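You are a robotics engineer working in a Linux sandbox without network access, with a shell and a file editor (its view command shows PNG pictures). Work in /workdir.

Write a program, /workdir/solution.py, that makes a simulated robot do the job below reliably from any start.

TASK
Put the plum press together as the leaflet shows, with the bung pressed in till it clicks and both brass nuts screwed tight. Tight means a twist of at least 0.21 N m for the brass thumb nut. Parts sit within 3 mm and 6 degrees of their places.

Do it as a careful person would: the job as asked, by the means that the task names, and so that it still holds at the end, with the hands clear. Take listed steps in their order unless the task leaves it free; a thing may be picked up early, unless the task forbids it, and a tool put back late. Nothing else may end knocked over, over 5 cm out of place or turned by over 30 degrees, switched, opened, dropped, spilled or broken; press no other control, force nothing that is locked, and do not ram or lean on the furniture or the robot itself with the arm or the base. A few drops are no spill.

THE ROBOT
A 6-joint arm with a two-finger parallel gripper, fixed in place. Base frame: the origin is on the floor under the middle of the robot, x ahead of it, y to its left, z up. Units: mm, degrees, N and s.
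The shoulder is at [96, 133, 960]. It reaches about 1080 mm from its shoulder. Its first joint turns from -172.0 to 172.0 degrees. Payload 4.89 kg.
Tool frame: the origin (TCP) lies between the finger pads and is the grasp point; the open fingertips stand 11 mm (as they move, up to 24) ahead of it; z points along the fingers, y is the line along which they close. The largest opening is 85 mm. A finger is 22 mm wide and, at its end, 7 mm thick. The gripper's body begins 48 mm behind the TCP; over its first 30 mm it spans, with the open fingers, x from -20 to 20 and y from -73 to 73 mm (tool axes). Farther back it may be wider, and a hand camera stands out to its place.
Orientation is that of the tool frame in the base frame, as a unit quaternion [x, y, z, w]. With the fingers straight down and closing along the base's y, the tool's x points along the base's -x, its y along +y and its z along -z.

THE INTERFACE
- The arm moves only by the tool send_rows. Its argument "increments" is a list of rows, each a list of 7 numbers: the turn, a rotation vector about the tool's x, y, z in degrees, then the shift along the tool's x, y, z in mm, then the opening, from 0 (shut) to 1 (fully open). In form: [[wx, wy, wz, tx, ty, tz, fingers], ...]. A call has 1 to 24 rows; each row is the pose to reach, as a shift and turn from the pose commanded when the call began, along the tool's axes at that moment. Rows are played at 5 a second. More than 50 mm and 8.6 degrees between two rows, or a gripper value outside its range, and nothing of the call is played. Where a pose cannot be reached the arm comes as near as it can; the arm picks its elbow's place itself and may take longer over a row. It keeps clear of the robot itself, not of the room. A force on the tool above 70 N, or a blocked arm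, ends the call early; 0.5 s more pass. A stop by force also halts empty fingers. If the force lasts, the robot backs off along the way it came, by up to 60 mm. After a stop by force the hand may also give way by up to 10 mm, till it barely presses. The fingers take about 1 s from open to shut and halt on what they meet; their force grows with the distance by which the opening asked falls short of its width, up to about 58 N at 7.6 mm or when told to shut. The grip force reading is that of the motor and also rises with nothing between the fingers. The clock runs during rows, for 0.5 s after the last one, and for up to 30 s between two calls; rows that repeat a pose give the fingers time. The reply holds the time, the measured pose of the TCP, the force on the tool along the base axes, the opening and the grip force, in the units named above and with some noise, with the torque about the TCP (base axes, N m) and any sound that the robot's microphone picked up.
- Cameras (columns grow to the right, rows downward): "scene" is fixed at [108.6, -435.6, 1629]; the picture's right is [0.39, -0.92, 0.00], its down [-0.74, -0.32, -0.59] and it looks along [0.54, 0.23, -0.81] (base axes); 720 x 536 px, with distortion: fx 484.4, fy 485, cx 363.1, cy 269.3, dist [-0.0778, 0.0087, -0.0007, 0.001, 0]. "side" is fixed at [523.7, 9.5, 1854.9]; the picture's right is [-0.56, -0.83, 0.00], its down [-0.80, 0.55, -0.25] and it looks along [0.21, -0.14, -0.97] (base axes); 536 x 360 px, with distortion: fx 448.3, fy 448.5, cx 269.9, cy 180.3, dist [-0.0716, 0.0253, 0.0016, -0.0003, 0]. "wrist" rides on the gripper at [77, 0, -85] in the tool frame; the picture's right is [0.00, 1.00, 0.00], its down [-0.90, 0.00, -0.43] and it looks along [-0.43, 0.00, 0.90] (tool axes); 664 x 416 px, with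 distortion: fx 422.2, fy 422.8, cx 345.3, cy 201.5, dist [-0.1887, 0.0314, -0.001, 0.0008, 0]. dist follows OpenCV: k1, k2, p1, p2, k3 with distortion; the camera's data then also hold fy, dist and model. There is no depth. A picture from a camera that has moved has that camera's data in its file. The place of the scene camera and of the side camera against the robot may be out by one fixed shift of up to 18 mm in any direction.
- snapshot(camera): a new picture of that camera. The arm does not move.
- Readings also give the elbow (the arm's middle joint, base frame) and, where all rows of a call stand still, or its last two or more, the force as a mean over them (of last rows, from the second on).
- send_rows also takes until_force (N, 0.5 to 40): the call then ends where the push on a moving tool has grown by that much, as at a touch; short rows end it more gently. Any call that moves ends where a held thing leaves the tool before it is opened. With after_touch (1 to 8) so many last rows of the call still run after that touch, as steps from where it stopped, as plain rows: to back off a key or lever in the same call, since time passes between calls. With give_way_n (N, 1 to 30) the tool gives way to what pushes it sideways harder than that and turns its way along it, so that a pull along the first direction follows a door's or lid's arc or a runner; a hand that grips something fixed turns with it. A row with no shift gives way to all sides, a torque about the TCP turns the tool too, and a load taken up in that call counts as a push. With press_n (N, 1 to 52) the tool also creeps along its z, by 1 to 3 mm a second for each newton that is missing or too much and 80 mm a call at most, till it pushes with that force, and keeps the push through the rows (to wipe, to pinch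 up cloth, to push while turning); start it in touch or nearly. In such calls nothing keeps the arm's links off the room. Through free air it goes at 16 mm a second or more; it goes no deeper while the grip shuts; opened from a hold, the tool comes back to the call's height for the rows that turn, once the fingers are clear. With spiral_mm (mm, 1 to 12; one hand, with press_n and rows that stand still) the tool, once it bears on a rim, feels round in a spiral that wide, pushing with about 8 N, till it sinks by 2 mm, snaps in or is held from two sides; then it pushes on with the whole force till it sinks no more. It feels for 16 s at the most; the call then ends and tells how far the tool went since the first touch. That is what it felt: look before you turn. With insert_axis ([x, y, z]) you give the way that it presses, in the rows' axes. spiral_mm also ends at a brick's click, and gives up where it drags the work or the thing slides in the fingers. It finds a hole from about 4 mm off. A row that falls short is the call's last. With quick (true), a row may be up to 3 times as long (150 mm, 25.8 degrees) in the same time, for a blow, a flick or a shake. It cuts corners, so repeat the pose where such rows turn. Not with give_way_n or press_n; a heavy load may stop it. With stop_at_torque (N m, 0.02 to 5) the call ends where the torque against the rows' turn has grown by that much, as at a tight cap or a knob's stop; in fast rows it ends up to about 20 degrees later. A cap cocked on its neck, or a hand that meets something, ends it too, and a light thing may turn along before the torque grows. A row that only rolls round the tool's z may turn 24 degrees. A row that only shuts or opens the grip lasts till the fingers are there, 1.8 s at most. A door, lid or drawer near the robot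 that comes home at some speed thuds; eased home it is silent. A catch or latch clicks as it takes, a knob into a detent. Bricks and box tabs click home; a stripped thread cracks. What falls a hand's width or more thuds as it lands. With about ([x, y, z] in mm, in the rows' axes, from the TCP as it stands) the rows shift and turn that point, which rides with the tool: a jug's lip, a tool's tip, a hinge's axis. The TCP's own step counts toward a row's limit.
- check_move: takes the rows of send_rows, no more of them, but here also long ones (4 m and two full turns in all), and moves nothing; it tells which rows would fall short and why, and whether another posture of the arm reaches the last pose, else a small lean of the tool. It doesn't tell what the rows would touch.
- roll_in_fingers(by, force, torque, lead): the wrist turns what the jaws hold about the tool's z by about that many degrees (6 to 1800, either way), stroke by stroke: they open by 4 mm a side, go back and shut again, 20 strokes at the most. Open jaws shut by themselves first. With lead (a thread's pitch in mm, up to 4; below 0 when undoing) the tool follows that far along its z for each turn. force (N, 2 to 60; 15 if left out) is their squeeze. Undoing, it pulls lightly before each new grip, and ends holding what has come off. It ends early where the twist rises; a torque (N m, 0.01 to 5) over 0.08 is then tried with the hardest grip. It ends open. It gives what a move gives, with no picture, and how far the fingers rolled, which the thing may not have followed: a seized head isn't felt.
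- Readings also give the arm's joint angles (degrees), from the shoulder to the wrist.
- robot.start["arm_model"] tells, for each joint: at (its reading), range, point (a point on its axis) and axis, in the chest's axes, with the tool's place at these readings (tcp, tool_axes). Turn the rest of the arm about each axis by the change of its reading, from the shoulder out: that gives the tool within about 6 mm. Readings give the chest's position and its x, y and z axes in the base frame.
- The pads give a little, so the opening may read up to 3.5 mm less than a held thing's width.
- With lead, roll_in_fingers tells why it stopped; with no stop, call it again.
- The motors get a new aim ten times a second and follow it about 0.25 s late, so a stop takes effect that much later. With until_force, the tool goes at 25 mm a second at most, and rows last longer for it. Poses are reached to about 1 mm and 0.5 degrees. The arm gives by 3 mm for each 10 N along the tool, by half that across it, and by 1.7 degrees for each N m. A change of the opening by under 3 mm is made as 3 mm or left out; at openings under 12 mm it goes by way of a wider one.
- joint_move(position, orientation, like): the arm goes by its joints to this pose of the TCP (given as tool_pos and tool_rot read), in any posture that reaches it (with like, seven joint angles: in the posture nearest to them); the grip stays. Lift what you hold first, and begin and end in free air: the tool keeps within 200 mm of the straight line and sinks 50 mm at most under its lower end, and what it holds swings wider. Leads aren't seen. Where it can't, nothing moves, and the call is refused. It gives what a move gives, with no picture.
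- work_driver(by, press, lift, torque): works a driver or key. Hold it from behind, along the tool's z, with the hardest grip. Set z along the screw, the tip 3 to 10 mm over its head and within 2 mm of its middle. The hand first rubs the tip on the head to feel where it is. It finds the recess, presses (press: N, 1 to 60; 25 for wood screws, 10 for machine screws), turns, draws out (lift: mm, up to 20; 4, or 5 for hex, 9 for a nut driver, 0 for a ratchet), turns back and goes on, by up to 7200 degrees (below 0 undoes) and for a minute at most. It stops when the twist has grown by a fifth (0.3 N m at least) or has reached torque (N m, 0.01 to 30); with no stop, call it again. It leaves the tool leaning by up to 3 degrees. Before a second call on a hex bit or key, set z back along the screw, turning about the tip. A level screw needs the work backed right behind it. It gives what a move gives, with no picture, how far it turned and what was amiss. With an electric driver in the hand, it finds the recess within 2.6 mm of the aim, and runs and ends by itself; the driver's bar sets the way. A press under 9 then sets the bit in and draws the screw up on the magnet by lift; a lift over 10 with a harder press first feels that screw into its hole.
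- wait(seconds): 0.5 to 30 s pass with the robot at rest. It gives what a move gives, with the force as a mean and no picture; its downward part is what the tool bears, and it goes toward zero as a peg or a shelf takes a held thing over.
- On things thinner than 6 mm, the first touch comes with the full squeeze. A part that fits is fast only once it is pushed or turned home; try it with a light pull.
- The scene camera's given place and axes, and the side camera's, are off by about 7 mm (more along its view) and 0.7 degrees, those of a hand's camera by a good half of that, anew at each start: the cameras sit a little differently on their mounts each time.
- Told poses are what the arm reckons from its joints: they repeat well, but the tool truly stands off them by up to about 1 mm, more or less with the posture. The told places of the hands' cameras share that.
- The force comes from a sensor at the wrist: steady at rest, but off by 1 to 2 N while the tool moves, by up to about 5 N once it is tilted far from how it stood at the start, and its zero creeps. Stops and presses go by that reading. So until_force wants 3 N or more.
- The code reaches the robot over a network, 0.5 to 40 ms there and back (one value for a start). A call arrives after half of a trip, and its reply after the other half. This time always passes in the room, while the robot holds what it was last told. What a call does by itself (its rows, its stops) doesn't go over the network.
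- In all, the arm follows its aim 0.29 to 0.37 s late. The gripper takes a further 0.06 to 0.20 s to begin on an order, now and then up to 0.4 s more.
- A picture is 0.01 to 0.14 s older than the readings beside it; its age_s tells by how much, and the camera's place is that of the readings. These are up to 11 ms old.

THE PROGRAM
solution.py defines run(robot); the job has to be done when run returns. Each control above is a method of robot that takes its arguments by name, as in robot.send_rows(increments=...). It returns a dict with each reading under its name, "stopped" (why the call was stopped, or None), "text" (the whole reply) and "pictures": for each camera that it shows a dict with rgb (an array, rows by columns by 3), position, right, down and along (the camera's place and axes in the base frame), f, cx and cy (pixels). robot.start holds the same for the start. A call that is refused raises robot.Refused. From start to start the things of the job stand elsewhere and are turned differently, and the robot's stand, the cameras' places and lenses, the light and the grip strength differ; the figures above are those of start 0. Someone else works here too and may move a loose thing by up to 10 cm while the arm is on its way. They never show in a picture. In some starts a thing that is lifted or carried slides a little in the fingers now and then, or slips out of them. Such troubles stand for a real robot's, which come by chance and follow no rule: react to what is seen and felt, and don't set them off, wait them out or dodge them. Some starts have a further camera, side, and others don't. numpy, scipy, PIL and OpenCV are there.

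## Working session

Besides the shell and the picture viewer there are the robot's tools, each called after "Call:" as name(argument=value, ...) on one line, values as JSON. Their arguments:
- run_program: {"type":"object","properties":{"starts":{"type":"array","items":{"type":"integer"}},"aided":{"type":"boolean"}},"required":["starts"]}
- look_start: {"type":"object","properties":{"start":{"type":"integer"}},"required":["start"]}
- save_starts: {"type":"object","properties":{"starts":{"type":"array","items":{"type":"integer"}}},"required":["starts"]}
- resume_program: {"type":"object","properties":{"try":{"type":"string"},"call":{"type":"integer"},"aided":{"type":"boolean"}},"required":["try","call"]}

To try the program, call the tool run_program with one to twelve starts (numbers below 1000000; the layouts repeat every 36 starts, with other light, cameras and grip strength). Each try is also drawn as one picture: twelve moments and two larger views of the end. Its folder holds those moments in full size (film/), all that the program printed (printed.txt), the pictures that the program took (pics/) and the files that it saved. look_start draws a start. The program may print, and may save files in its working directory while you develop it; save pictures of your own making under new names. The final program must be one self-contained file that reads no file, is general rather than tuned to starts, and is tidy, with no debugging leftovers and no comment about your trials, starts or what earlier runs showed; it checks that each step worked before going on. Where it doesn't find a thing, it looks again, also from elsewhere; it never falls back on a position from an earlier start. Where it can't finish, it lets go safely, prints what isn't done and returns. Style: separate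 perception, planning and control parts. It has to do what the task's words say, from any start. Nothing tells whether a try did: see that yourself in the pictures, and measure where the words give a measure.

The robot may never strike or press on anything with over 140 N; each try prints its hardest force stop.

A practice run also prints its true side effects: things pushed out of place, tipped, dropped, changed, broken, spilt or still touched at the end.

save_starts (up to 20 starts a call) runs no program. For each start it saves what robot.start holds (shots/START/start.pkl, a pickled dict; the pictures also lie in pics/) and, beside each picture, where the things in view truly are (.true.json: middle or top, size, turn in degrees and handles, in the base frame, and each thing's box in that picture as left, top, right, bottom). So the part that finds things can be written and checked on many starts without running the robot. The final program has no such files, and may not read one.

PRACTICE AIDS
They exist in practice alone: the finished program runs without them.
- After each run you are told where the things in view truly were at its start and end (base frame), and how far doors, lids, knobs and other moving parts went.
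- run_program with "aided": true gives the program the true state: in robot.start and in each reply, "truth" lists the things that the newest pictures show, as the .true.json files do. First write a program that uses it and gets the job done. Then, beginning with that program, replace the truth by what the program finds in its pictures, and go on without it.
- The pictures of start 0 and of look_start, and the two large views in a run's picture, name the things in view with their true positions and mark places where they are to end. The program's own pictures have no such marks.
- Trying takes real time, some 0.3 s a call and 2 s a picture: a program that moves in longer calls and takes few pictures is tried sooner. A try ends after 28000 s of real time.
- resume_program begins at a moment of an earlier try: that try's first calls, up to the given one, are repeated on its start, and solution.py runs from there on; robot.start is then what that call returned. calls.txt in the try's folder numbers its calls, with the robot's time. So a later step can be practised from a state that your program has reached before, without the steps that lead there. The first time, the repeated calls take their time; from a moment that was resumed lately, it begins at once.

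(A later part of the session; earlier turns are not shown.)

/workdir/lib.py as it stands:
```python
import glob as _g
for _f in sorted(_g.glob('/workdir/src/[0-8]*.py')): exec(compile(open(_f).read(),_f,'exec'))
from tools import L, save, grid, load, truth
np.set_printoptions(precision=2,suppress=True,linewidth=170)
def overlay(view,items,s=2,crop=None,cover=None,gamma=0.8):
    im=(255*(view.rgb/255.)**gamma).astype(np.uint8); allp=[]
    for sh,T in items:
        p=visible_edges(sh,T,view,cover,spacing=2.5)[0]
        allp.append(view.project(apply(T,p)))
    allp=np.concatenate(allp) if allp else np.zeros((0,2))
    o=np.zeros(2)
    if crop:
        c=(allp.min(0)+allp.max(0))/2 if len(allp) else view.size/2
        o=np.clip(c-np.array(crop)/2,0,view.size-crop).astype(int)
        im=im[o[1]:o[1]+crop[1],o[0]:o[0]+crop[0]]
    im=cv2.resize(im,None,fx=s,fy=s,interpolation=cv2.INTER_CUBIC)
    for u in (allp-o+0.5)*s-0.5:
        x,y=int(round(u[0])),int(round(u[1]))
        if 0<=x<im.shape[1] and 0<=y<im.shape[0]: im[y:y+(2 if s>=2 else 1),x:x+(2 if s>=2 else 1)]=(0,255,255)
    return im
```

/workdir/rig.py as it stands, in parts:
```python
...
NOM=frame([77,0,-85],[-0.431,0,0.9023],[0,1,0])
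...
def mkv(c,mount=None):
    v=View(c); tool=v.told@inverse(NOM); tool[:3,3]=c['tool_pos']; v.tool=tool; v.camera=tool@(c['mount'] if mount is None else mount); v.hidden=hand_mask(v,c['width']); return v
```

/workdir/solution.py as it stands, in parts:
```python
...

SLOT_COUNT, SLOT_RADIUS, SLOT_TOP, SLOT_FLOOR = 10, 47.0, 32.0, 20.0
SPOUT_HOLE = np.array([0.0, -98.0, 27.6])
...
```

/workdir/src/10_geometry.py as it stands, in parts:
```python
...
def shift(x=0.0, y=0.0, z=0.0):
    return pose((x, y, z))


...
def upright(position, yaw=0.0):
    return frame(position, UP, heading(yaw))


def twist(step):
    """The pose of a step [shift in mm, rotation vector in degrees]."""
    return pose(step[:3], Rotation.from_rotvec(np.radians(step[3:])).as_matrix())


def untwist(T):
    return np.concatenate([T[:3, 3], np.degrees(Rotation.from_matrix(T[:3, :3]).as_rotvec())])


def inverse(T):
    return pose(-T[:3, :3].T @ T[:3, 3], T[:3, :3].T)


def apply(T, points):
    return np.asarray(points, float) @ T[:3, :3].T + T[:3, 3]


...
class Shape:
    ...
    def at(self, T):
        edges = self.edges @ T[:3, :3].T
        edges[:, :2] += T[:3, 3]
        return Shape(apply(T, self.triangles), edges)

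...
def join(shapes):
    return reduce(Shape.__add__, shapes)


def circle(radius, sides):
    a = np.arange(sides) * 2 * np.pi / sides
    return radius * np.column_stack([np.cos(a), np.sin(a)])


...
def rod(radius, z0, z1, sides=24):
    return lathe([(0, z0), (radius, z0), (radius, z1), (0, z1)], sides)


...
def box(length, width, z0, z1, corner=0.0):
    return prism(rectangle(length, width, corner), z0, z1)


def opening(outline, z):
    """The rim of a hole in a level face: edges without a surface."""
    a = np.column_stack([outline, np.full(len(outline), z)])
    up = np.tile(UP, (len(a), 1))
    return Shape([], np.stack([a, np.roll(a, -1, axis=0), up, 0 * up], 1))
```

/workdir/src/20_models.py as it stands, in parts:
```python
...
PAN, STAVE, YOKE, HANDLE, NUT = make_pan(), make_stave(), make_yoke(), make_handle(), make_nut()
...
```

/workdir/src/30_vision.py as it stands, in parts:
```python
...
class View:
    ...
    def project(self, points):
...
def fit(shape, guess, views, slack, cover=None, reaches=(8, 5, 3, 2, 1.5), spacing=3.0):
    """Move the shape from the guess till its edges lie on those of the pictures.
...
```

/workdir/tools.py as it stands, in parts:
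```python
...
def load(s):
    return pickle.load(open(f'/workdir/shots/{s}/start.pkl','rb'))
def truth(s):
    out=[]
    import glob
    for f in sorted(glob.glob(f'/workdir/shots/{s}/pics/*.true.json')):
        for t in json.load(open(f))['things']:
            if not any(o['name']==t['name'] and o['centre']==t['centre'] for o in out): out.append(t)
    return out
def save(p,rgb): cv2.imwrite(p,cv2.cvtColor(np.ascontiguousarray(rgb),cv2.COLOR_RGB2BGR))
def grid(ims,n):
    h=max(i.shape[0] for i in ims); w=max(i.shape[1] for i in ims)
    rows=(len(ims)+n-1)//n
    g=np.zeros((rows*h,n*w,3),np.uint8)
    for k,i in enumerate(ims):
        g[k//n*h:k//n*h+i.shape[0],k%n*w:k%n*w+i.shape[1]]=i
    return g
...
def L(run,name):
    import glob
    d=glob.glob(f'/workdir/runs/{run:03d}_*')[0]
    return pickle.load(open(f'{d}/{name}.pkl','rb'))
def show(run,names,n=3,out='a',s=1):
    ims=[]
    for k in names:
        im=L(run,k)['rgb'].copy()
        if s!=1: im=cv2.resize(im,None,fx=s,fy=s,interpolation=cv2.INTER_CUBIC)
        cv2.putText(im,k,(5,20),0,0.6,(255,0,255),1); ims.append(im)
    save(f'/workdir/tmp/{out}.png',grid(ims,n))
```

View /workdir/tmp/a.png

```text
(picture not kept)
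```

```bash
cd /workdir; sed -i 's/SLOT_TOP, SLOT_FLOOR = 10, 47.0, 32.0, 20.0/SLOT_TOP, SLOT_FLOOR = 10, 47.0, 32.0, 18.5/' src/20_models.py; cat runs/008_start0/calls.txt | tail -3; ls -la --time-style=full-iso runs/008_start0/s0a.pkl runs/008_start0/s5c.pkl runs/008_start0/solution.py runs/008_start0/printed.txt; python - <<'E'
import sys; sys.path.insert(0,'/workdir')
from tools import *
for t in truth(0): print(t)
s=load(0); print(s['text'][:1500])
E
```

```text
120 169.1 s send_rows
121 170.2 s send_rows
122 170.2 s snapshot
-rw-r--r-- 1 agent agent   6978 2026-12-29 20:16:33.337646836 +0000 runs/008_start0/printed.txt
-rw-r--r-- 1 agent agent 831634 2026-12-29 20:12:15.333139928 +0000 runs/008_start0/s0a.pkl
-rw-r--r-- 1 agent agent 831634 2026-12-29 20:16:33.299448590 +0000 runs/008_start0/s5c.pkl
-rw-r--r-- 1 agent agent  27301 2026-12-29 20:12:08.732790337 +0000 runs/008_start0/solution.py
{'name': 'plum press pan', 'centre': [694.0, -183.0, 823.0], 'size': [212.0, 188.0, 166.0], 'yaw': -130.0, 'tilt': 0, 'foot_top_z': [740.0, 906.0], 'box': [326, 194, 409, 309]}
{'name': 'press stave', 'centre': [812.0, 33.0, 786.0], 'size': [22.0, 8.0, 85.0], 'yaw': -130.0, 'tilt': 0, 'foot_top_z': [744.0, 829.0], 'box': [299, 183, 309, 212]}
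{'name': 'press stave', 'centre': [776.0, -9.0, 786.0], 'size': [22.0, 8.0, 85.0], 'yaw': -130.0, 'tilt': 0, 'foot_top_z': [744.0, 829.0], 'box': [308, 198, 317, 227]}
{'name': 'press stave', 'centre': [850.0, 1.0, 786.0], 'size': [22.0, 8.0, 85.0], 'yaw': -130.0, 'tilt': 0, 'foot_top_z': [744.0, 829.0], 'box': [318, 177, 327, 205]}
{'name': 'press stave', 'centre': [814.0, -42.0, 786.0], 'size': [22.0, 8.0, 85.0], 'yaw': -130.0, 'tilt': 0, 'foot_top_z': [744.0, 829.0], 'box': [328, 191, 336, 220]}
{'name': 'press stave', 'centre': [888.0, -32.0, 786.0], 'size': [22.0, 8.0, 85.0], 'yaw': -130.0, 'tilt': 0, 'foot_top_z': [744.0, 829.0], 'box': [338, 171, 346, 199]}
{'name': 'press stave', 'centre': [853.0, -74.0, 786.0], 'size': [22.0, 8.0, 85.0], 'yaw': -130.0, 'tilt': 0, 'foot_top_z': [744.0, 829.0], 'box': [347, 185, 354, 213]}
{'name': 'press stave', 'centre': [926.0, -64.0, 786.0], 'size': [22.0, 8.0, 85.0], 'yaw': -130.0, 'tilt': 0, 'foot_top_z': [744.0, 829.0], 'box': [356, 164, 363, 192]}
{'name': 'press stave', 'centre': [891.0, -106.0, 786.0], 'size': [22.0, 8.0, 85.0], 'yaw': -130.0, 'tilt': 0, 'foot_top_z': [744.0, 829.0], 'box': [367, 178, 374, 206]}
{'name': 'press stave', 'centre': [965.0, -96.0, 786.0], 'size': [22.0, 8.0, 85.0], 'yaw': -130.0, 'tilt': 0, 'foot_top_z': [744.0, 829.0], 'box': [374, 158, 382, 186]}
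{'name': 'press stave', 'centre': [929.0, -138.0, 786.0], 'size': [22.0, 8.0, 85.0], 'yaw': -130.0, 'tilt': 0, 'foot_top_z': [744.0, 829.0], 'box': [384, 172, 392, 200]}
{'name': 'press hoop', 'centre': [1055.0, 18.0, 763.0], 'size': [119.0, 119.0, 17.0], 'yaw': -148.0, 'tilt': 14, 'foot_top_z': [736.0, 790.0], 'box': [330, 137, 373, 161]}
{'name': 'press piston', 'centre': [922.0, 134.0, 797.0], 'size': [74.0, 74.0, 82.0], 'yaw': -47.0, 'tilt': 0, 'foot_top_z': [756.0, 838.0], 'box': [276, 142, 305, 179]}
{'name': 'press yoke', 'centre': [544.0, -431.0, 812.0], 'size': [210.0, 24.0, 104.0], 'yaw': -135.0, 'tilt': 0, 'foot_top_z': [760.0, 864.0], 'box': [428, 312, 491, 413]}
{'name': 'press handle', 'centre': [528.0, -375.0, 764.0], 'size': [136.0, 24.0, 16.0], 'yaw': 44.0, 'tilt': 0, 'foot_top_z': [756.0, 772.0], 'box': [408, 333, 444, 396]}
{'name': 'brass thumb nut', 'centre': [457.0, -279.0, 764.0], 'size': [29.0, 29.0, 16.0], 'yaw': 130.0, 'tilt': 0, 'foot_top_z': [756.0, 772.0], 'box': [357, 369, 372, 384]}
t: 0.0
tool_pos: [560.6, 4.8, 1080.6]
tool_rot: [0.0, 1.0, 0.0, 0.0]
force: [0.0, 0.0, 0.0]
torque: [0.0, 0.0, 0.0]
gripper_width: 85.2
gripper_force: 0.2
joint angles: [-15.0, -0.6, 0.0, 99.8, 99.1, 90.0, -15.0]
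elbow: [57.1, 7.9, 1385.1]
chest position: [0.0, 0.1, 960.0]
chest axes: [[1.0, 0.0, 0.0], [0.0, 1.0, 0.0], [0.0, 0.0, 1.0]]
```

```bash
cd /workdir; ls runs/006_start0 | tr '\n' ' '; cat exp3.py | head -60
```

```text
bung0.pkl bung1.pkl bung2.pkl bung3.pkl calls.txt f0.pkl f20.pkl f40.pkl f60.pkl f8.pkl f85.pkl film film.png handle0.pkl handle1.pkl handle2.pkl hoop0.pkl hoop1.pkl hoop2.pkl hoop3.pkl nut0.pkl nut1.pkl nut2.pkl pan0.pkl pan1.pkl pan10.pkl pan2.pkl pan3.pkl pan4.pkl pan5.pkl pan6.pkl pan7.pkl pan8.pkl pan9.pkl pics piston0.pkl piston1.pkl piston2.pkl post0.pkl post1.pkl printed.txt slot0.pkl solution.py spout0.pkl spout1.pkl stave0.pkl stave1.pkl stave2.pkl stave3.pkl yoke0.pkl yoke1.pkl yoke2.pkl yoke3.pkl yoke4.pkl def run(robot):
    a=Arm(robot); view=a.view
    pan=[707.8,-194.6,765]
    view('pan0',pan,-40,90,280)
    for k in range(8):
        a.move(a.p+[0.25,0,0]); print(a.p,a.last['force'])
    for k in range(4):
        a.move(a.p+[0,-0.25,0.25]); print(a.p,a.last['force'])
    for w in (60,40,20,8,0,85):
        a.grip(w); a.wait(); a.snap(f'f{w}'); print(w,a.last['gripper_width'],a.last['gripper_force'])
    view('pan1',pan,-40,90,200)
    view('pan2',pan,-40,64.6,230)
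    view('pan3',[707.8,-194.6,800],-40,40,260)
    view('pan4',pan,50,64.6,290)
    view('pan7',pan,100,64.6,290)
    view('pan8',pan,10,50,290)
    view('pan9',pan,-85,50,290)
    view('pan5',pan,-130,64.6,290)
    view('pan10',pan,-170,64.6,290)
    view('pan6',[707.8,-194.6,860],-40,30,220)
    view('post0',[707.8-90*.643,-194.6-90*.766,885],-40,30,150)
    view('post1',[707.8-90*.643,-194.6-90*.766,885],-70,55,150)
    sp=[707.8-97*.766,-194.6+97*.643,765]
    view('spout0',sp,-40,64.6,150)
    view('spout1',sp,-40,90,150)
    view('slot0',[707.8,-194.6,765],-40,90,140)
    view('stave0',[870,-52,810],-40,64.6,260)
    view('stave1',[812,33,810],-40,45,190)
    view('stave2',[812,33,810],20,50,170)
    view('stave3',[794,12,810],-40,90,150)
    view('hoop0',[1055,18,763],0,40,200)
    view('hoop1',[1055,18,763],20,30,170)
    view('hoop2',[1055,18,763],-25,35,230)
    view('hoop3',[1055,18,763],0,50,300)
    view('piston0',[922,134,797],-40,45,190)
    view('piston1',[922,134,797],-10,64,200)
    view('piston2',[922,134,797],-10,30,190)
    view('yoke0',[544,-431,812],-45,64.6,240)
    view('yoke1',[544,-431,812],-45,30,200)
    view('yoke2',[544,-431,812],-45,90,220)
    view('yoke3',[544,-431,812],-110,40,240)
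    view('yoke4',[544,-431,850],-75,45,150)
    view('handle0',[528,-375,764],-45,64.6,190)
    view('handle1',[528,-375,764],-45,40,170)
    view('handle2',[528,-375,764],-100,50,190)
    view('nut0',[457,-279,764],-45,64.6,140)
    view('nut1',[457,-279,764],-45,40,160)
    view('nut2',[457,-279,764],-45,90,140)
    view('bung0',[335,-405,748],-45,64.6,140)
    view('bung1',[335,-405,748],-135,64.6,140)
    view('bung2',[335,-405,748],-135,90,140)
    view('bung3',[335,-405,748],-90,45,150)
```

```bash
cd /workdir; python - <<'E'
import sys; sys.path.insert(0,'/workdir')
from tools import *
for k in list(range(0,38,3))+[72,73]:
    s=load(k); print(k,s['tool_pos'],s['tool_rot'],s['chest position'],s['joint angles'],list(s['pictures']), [t['foot_top_z'] for t in truth(k) if 'pan' in t['name']])
print(load(0)['arm_model']); print(load(3)['arm_model']); print(load(0).keys())
E
```

```text
0 [560.6, 4.8, 1080.6] [0.0, 1.0, 0.0, 0.0] [0.0, 0.1, 960.0] [-15.0, -0.6, 0.0, 99.8, 99.1, 90.0, -15.0] ['scene', 'wrist', 'side'] [[740.0, 906.0]]
3 [377.7, -432.0, 1092.3] [0.0, 1.0, 0.0, -0.001] [0.1, -0.0, 960.0] [-68.1, 4.1, 0.0, 93.1, 97.2, 90.1, -68.1] ['scene', 'wrist', 'side'] [[740.0, 906.0]]
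6 [445.9, 225.3, 1002.0] [0.0, 1.0, 0.0, 0.0] [-0.1, 0.0, 960.0] [12.8, -5.4, 0.0, 116.2, 110.8, 90.0, 12.9] ['scene', 'wrist', 'side'] [[740.0, 906.0]]
9 [398.4, -249.5, 1015.7] [-0.001, 1.0, 0.001, 0.0] [0.1, -0.2, 960.0] [-55.0, -10.1, 0.0, 118.0, 107.9, 90.0, -55.1] ['scene', 'wrist', 'side'] [[740.0, 906.0]]
12 [308.6, -370.4, 1058.7] [0.0, 1.0, 0.0, 0.0] [-0.1, -0.1, 960.1] [-73.6, -7.9, 0.0, 109.7, 101.8, 90.0, -73.6] ['scene', 'wrist', 'side'] [[740.0, 906.0]]
15 [558.9, -42.4, 1055.2] [-0.001, 1.0, -0.001, 0.0] [-0.0, 0.1, 960.0] [-20.4, 0.1, 0.0, 102.9, 102.9, 90.1, -20.4] ['scene', 'wrist', 'side'] [[740.0, 906.0]]
18 [543.3, 136.2, 1042.2] [0.0, 1.0, 0.0, 0.0] [0.2, 0.1, 959.9] [0.2, 0.7, 0.0, 104.3, 104.9, 90.0, 0.2] ['scene', 'wrist', 'side'] [[740.0, 906.0]]
21 [628.1, 25.0, 1016.6] [0.0, 1.0, 0.0, -0.001] [0.0, 0.1, 960.0] [-11.1, 10.8, 0.0, 96.8, 107.5, 90.0, -11.2] ['scene', 'wrist', 'side'] [[740.0, 906.0]]
24 [366.0, 306.5, 1056.1] [-0.001, 1.0, 0.0, 0.0] [0.0, 0.1, 959.9] [27.0, -9.7, 0.0, 111.6, 101.9, 90.0, 26.9] ['scene', 'wrist', 'side'] [[740.0, 906.0]]
27 [378.5, -450.4, 1049.1] [0.0, 1.0, 0.0, 0.0] [-0.0, -0.1, 960.1] [-68.8, 7.2, 0.0, 96.1, 103.3, 90.0, -68.8] ['scene', 'wrist', 'side'] [[740.0, 906.0]]
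30 [549.8, -107.7, 1097.3] [0.001, 1.0, 0.0, 0.001] [-0.1, 0.1, 959.9] [-27.9, -0.9, 0.0, 97.6, 96.8, 90.0, -27.8] ['scene', 'wrist', 'side'] [[740.0, 906.0]]
33 [576.5, -146.0, 1081.3] [0.0, 1.0, 0.0, 0.0] [-0.0, 0.1, 960.0] [-30.3, 4.4, 0.0, 94.5, 98.8, 90.0, -30.3] ['scene', 'wrist', 'side'] [[740.0, 906.0]]
36 [543.4, 136.9, 1043.7] [-0.001, 1.0, 0.0, 0.001] [-0.2, -0.0, 960.0] [0.3, 0.7, 0.0, 104.0, 104.8, 90.0, 0.2] ['scene', 'wrist', 'side'] [[740.0, 906.0]]
72 [326.1, -311.5, 1047.5] [-0.001, 1.0, 0.0, 0.0] [0.2, 0.0, 960.0] [-68.6, -13.0, 0.0, 115.5, 102.5, 90.0, -68.7] ['scene', 'wrist', 'side'] [[740.0, 906.0]]
73 [518.5, 212.5, 1028.2] [-0.001, 1.0, 0.001, 0.0] [-0.0, -0.1, 960.0] [9.4, 1.6, 0.0, 105.3, 107.0, 89.9, 9.4] ['scene', 'wrist', 'side'] [[740.0, 906.0]]
{'at': [-14.98, -0.65, 0.0, 99.77, 99.13, 90.0, -14.98], 'range': [[-170.0, 170.0], [-95.0, 112.0], [0.0, 0.0], [2.0, 164.0], [-66.0, 273.0], [-170.0, 170.0], [-175.0, 175.0]], 'point': [[60.0, 0.0, 0.0], [95.7, 133.3, 0.0], [95.7, 133.3, 0.0], [57.2, 8.0, 425.0], [431.1, -92.0, 362.8], [463.9, 30.6, 362.8], [560.5, 4.8, 262.8]], 'axis': [[0.0, 0.0, 1.0], [0.2585, 0.966, 0.0], [0.0, 0.0, 0.0], [0.2585, 0.966, 0.0], [-0.2585, -0.966, 0.0], [-0.966, 0.2585, -0.0002], [0.0002, 0.0, -1.0]], 'slides': [False, False, False, False, False, False, False], 'tcp': [560.5, 4.8, 120.8], 'tool_axes': [[-1.0, 0.0001, -0.0002], [0.0001, 1.0, 0.0], [0.0002, 0.0, -1.0]]}
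{'at': [-68.1, 4.14, 0.0, 93.11, 97.22, 90.09, -68.13], 'range': [[-170.0, 170.0], [-95.0, 112.0], [0.0, 0.0], [2.0, 164.0], [-66.0, 273.0], [-170.0, 170.0], [-175.0, 175.0]], 'point': [[60.0, 0.0, 0.0], [188.0, 51.5, 0.0], [188.0, 51.5, 0.0], [77.9, -25.9, 423.9], [223.0, -386.7, 374.4], [340.8, -339.3, 374.4], [377.9, -432.1, 274.4]], 'axis': [[0.0, 0.0, 1.0], [0.9279, 0.3729, 0.0], [0.0, 0.0, 0.0], [0.9279, 0.3729, 0.0], [-0.9279, -0.3729, 0.0], [-0.3729, 0.9279, 0.0006], [-0.0016, 0.0, -1.0]], 'slides': [False, False, False, False, False, False, False], 'tcp': [377.7, -432.1, 132.3], 'tool_axes': [[-1.0, -0.0005, 0.0016], [-0.0005, 1.0, 0.0], [-0.0016, 0.0, -1.0]]}
dict_keys(['stopped', 'text', 't', 'tool_pos', 'tool_rot', 'force', 'torque', 'gripper_width', 'gripper_force', 'joint angles', 'elbow', 'chest position', 'chest axes', 'pictures', 'arm_model'])
```

```bash
cd /workdir; python - <<'E'
import sys; sys.path.insert(0,'/workdir')
from tools import *
show(6,['bung0','bung1','bung3','nut1','yoke2','stave0'],n=2)
E
```

```text
(no output)
```

View /workdir/tmp/a.png

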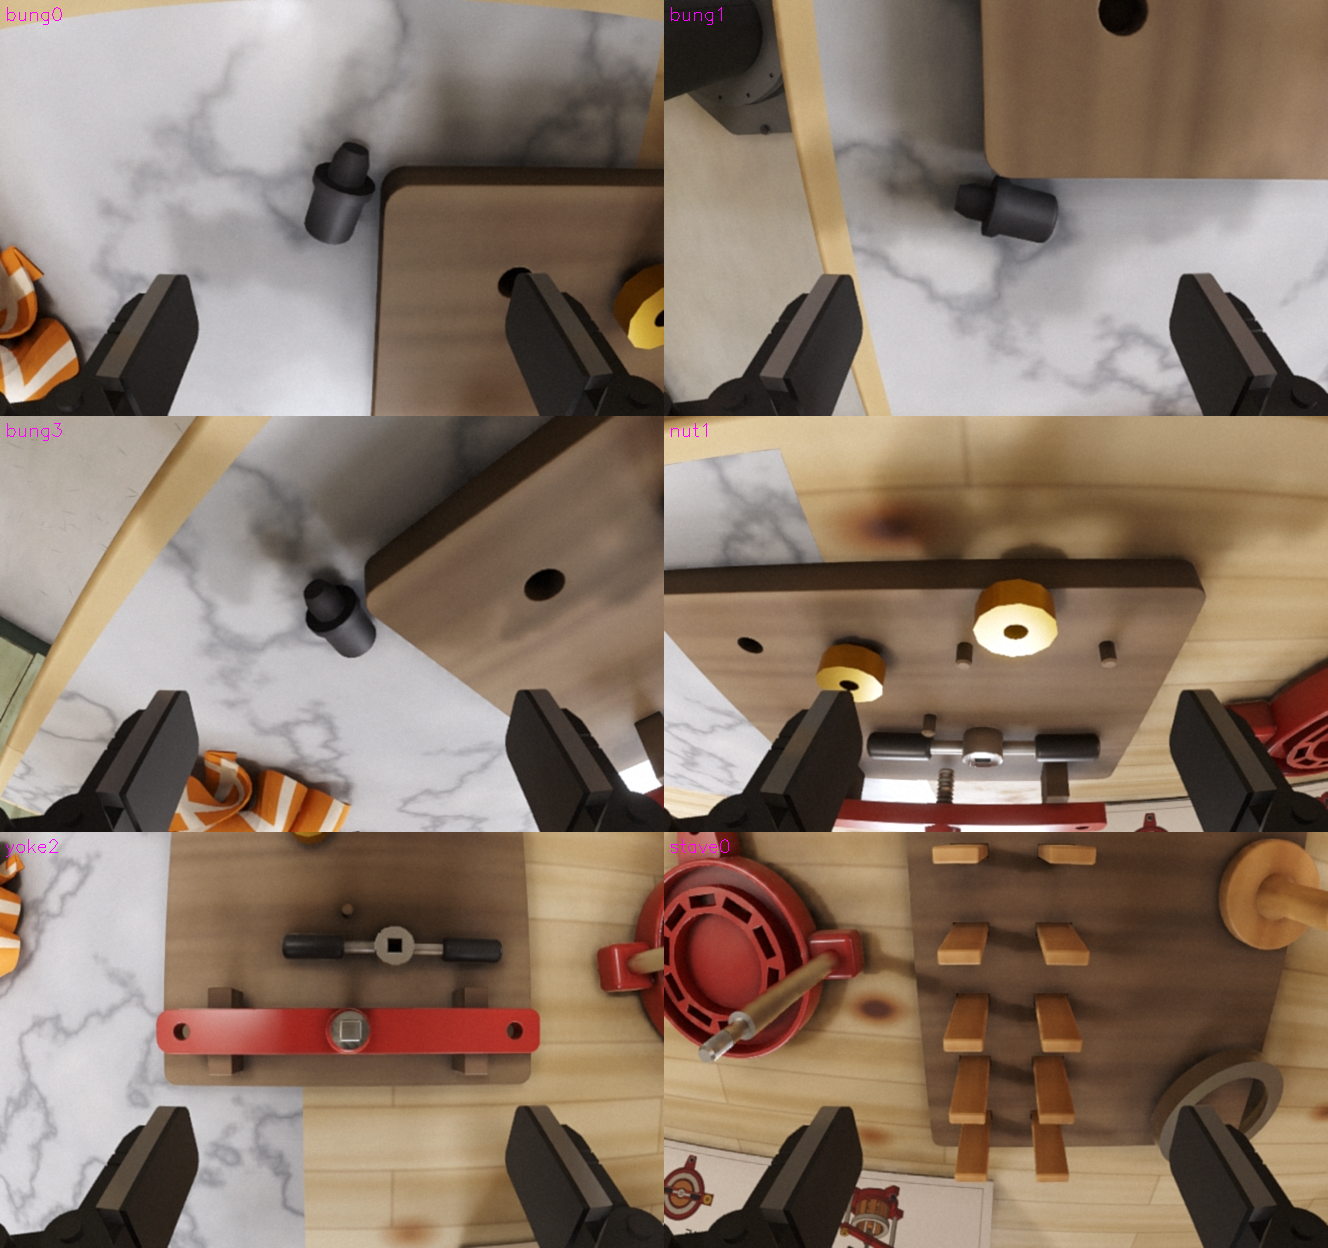

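```bash
cd /workdir; cat > tmp/m.py <<'E'
import sys; sys.path.insert(0,'/workdir')
from lib import *
exec(open('/workdir/rig.py').read())
M0=NOM@twist([-1.61,1.06,10.73,-0.19,-0.08,0.22])
def V(n,run=6): return mkv(L(run,n),M0)
def vortho(v,T,w,h,s=2,z=0):
    X,Y=np.meshgrid(np.arange(int(w*s))/s-w/2,h/2-np.arange(int(h*s))/s)
    P=apply(T,np.stack([X,Y,0*X+z],-1)); uv=v.project(P)
    im=cv2.remap(v.rgb,uv[...,0].astype(np.float32),uv[...,1].astype(np.float32),cv2.INTER_CUBIC)
    return (255*(im/255.)**0.7).astype(np.uint8)
def ticks(im,w,h,s=2,step=20):
    im=im.copy()
    for x in range(-int(w/2)//step*step,int(w/2),step):
        for y in range(-int(h/2)//step*step,int(h/2),step):
            u,v=int((x+w/2)*s),int((h/2-y)*s)
            if 0<=u<im.shape[1] and 0<=v<im.shape[0]: cv2.circle(im,(u,v),2 if (x%100==0 and y%100==0) else 1,(255,0,255) if x*y==0 else (0,255,255),-1)
    return im
E
cat > tmp/a.py <<'E'
exec(open('/workdir/tmp/m.py').read())
Y=upright([544.4,-431.5,756],-134.9)@shift(0,-80,0)
ims=[ticks(vortho(V(n),Y,300,300),300,300) for n in ('yoke0','yoke2','handle0','nut1')]
S=upright([811.48,32.59,756],-130.18)@shift(-60,100,0)
ims+=[ticks(vortho(V(n),S,400,400,1.5),400,400,1.5) for n in ('stave0','hoop3')]
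save('tmp/a.png',grid(ims,3))
E
python tmp/a.py
```

```text
(no output)
```

View /workdir/tmp/a.png

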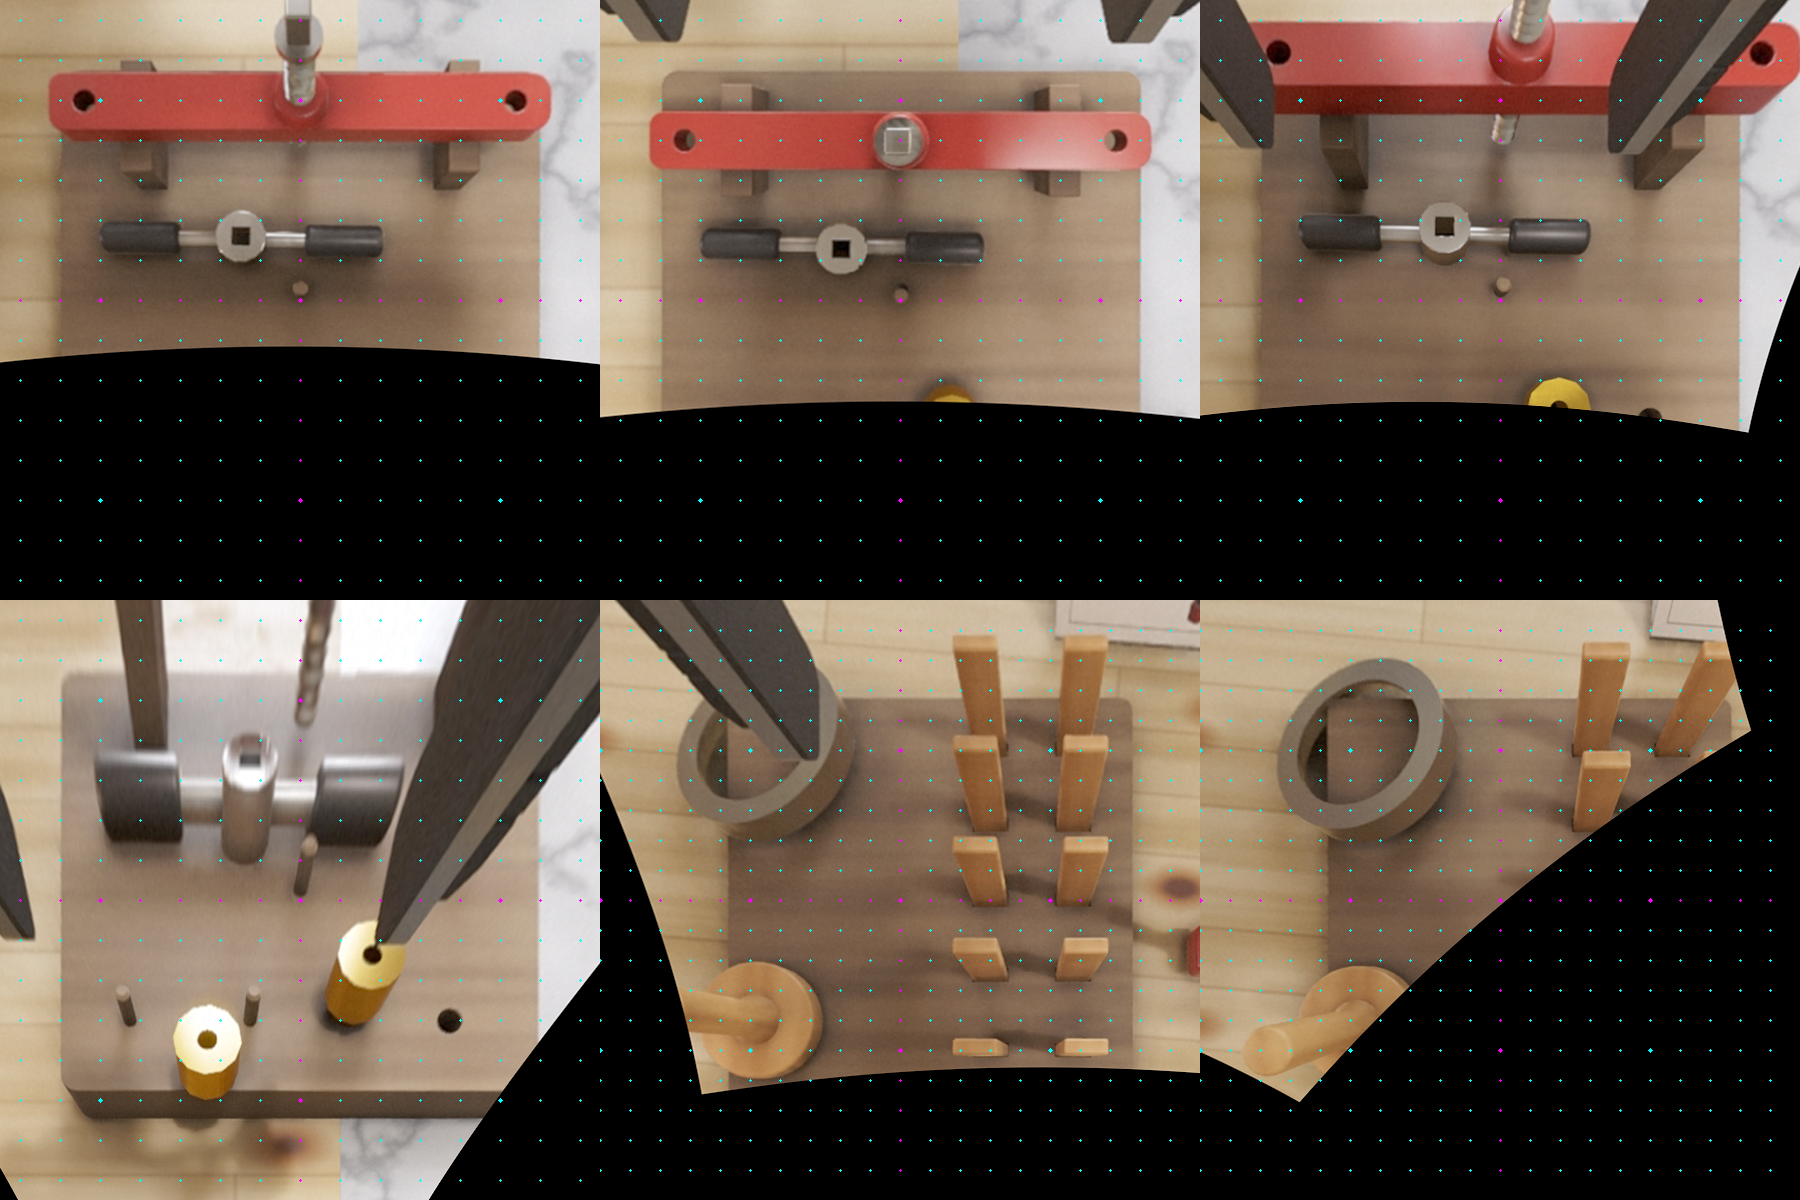

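```bash
cd /workdir; cat shapefit.py; cat > tmp/a.py <<'E'
exec(open('/workdir/tmp/m.py').read())
def make_tray(sw=16,sl=48,sh=30,ch=36,cw=11,pr=3.2,ph=10):
    support=box(sw,sl,16,16+sh)+join(box(sw,cw,16+sh,16+ch).at(shift(0,s*(sl-cw)/2)) for s in(-1,1))
    return box(240,210,0,16,8)+join(support.at(shift(s*75,70)) for s in(-1,1))+join(rod(pr,16,16+ph,12).at(shift(*p)) for p in[(0,-5),(-85,-70),(-25,-70)])+opening(circle(6.2,20),16).at(shift(75,-70))
T=make_tray()
Yk=upright([544.4,-431.5,786],-134.9)
B=upright([544.4,-431.5,740],-134.9)@shift(0,-70,0)
names=['yoke0','yoke1','yoke3','handle1','nut1','bung3']
vs=[V(n) for n in names+['yoke2','handle0','bung1','bung0']]
f=fit(T,B,vs,(3,3,1,0,0,2),YOKE.at(Yk)); print(untwist(inverse(B)@f.pose),f.score)
save('tmp/a.png',grid([overlay(v,[(T,f.pose)],s=1.4,cover=YOKE.at(Yk),gamma=0.6) for v in vs[:6]],2))
E
python tmp/a.py
```

```text
from lib import *
from scipy.optimize import least_squares
NOM=frame([77,0,-85],[-0.431,0,0.9023],[0,1,0])
def mkview(c,mount=None,use_tool=True):
    v=View(c); tool=v.told@inverse(NOM)
    if use_tool: tool[:3,3]=c['tool_pos']
    v.tool=tool; v.camera=tool@(NOM if mount is None else mount)
    g=cv2.GaussianBlur(v.rgb.max(2),(0,0),2)
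    m=np.zeros_like(v.hidden)
    cv2.fillPoly(m,[np.array([[150,270],[195,270],[205,325],[180,416],[0,416],[0,390],[55,375]]),np.array([[555,270],[510,270],[500,325],[540,416],[664,416],[664,385],[590,320]])],1)
    v.hidden=m
    return v
def shapefit(build,P,free,T,dofs,views,mount=None,fit_mount=False,reaches=(8,6,4,3,2,1.5,1.5),vs=0.3,cover=None,verbose=True):
    P=dict(P); mount=NOM.copy() if mount is None else mount.copy(); offs=np.zeros((len(views),3))
    nf=len(free); nd=len(dofs); nm=6 if fit_mount else 0
    def setcams(mount,offs):
        for v,o in zip(views,offs): v.camera=moved(v.tool,o)@mount
    for reach in reaches:
        sh=build(**P); setcams(mount,offs); obs=[]
        for v in views:
            p,d,idx,share=visible_edges(sh,T,v,cover)
            if len(p)<3: obs.append(None); continue
            px,n=edge_frames(v,apply(T,p),d@T[:3,:3].T); off,w=find_edges(v,px,n,reach)
            obs.append((idx,share,px+off[:,None]*n,n,w))
        def unpack(x):
            Q=dict(P)
            for k,f in enumerate(free): Q[f]=P[f]+x[k]
            s=np.zeros(6); s[list(dofs)]=x[nf:nf+nd]
            return Q,T@twist(s),(mount@twist(x[nf+nd:nf+nd+6]) if fit_mount else mount),offs+x[nf+nd+nm:].reshape(-1,3)
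        cache={}
        def res(x):
            Q,T2,m2,o2=unpack(x); key=tuple(x[:nf])
            if key not in cache: cache[key]=build(**Q).edges
            e=cache[key]; setcams(m2,o2); r=[]
            for v,o in zip(views,obs):
                if o is None: continue
                idx,share,tgt,n,w=o
                p=e[idx,0]+share[:,None]*(e[idx,1]-e[idx,0])
                r.append(np.sum((v.project(apply(T2,p))-tgt)*n,1))
            return np.concatenate(r),o2.ravel()
        W=np.concatenate([o[4] for o in obs if o is not None]); x=np.zeros(nf+nd+nm+3*len(views))
        r0,o0=res(x); J=[];Jo=[]
        for k in range(len(x)):
            e=x.copy(); e[k]=0.01; r1,o1=res(e); J.append((r1-r0)/0.01); Jo.append((o1-o0)/0.01)
        J=np.array(J).T; Jo=np.array(Jo).T*(2.0/vs)
        for it in range(8):
            r=r0+J@x; w=W/(1+(r/(reach/3))**2)**2
            H=J.T@(J*w[:,None])+Jo.T@Jo+np.eye(len(x))*0.05
            x=-np.linalg.solve(H,J.T@(w*r0)+Jo.T@(o0*2.0/vs))
        P,T,mount,offs=unpack(x)
    setcams(mount,offs)
    if verbose:
        print({k:round(float(P[k]),2) for k in free}); print('T',T[:3,3],'yaw',round(yaw_of(T),2),'tilt',round(tilt_of(T),2),'inl',round(np.mean((abs(r)<0.7)*W),3),'rms',round(np.sqrt(np.sum(w*r*r)/w.sum()),3),'offs rms',np.sqrt((offs**2).mean(0)))
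        if fit_mount: print('mount',untwist(inverse(NOM)@mount),mount[:3,3])
    return P,T,mount,offs
[-0.15  0.23 -0.49 -0.    0.   -0.07] 0.38981973190112246
```

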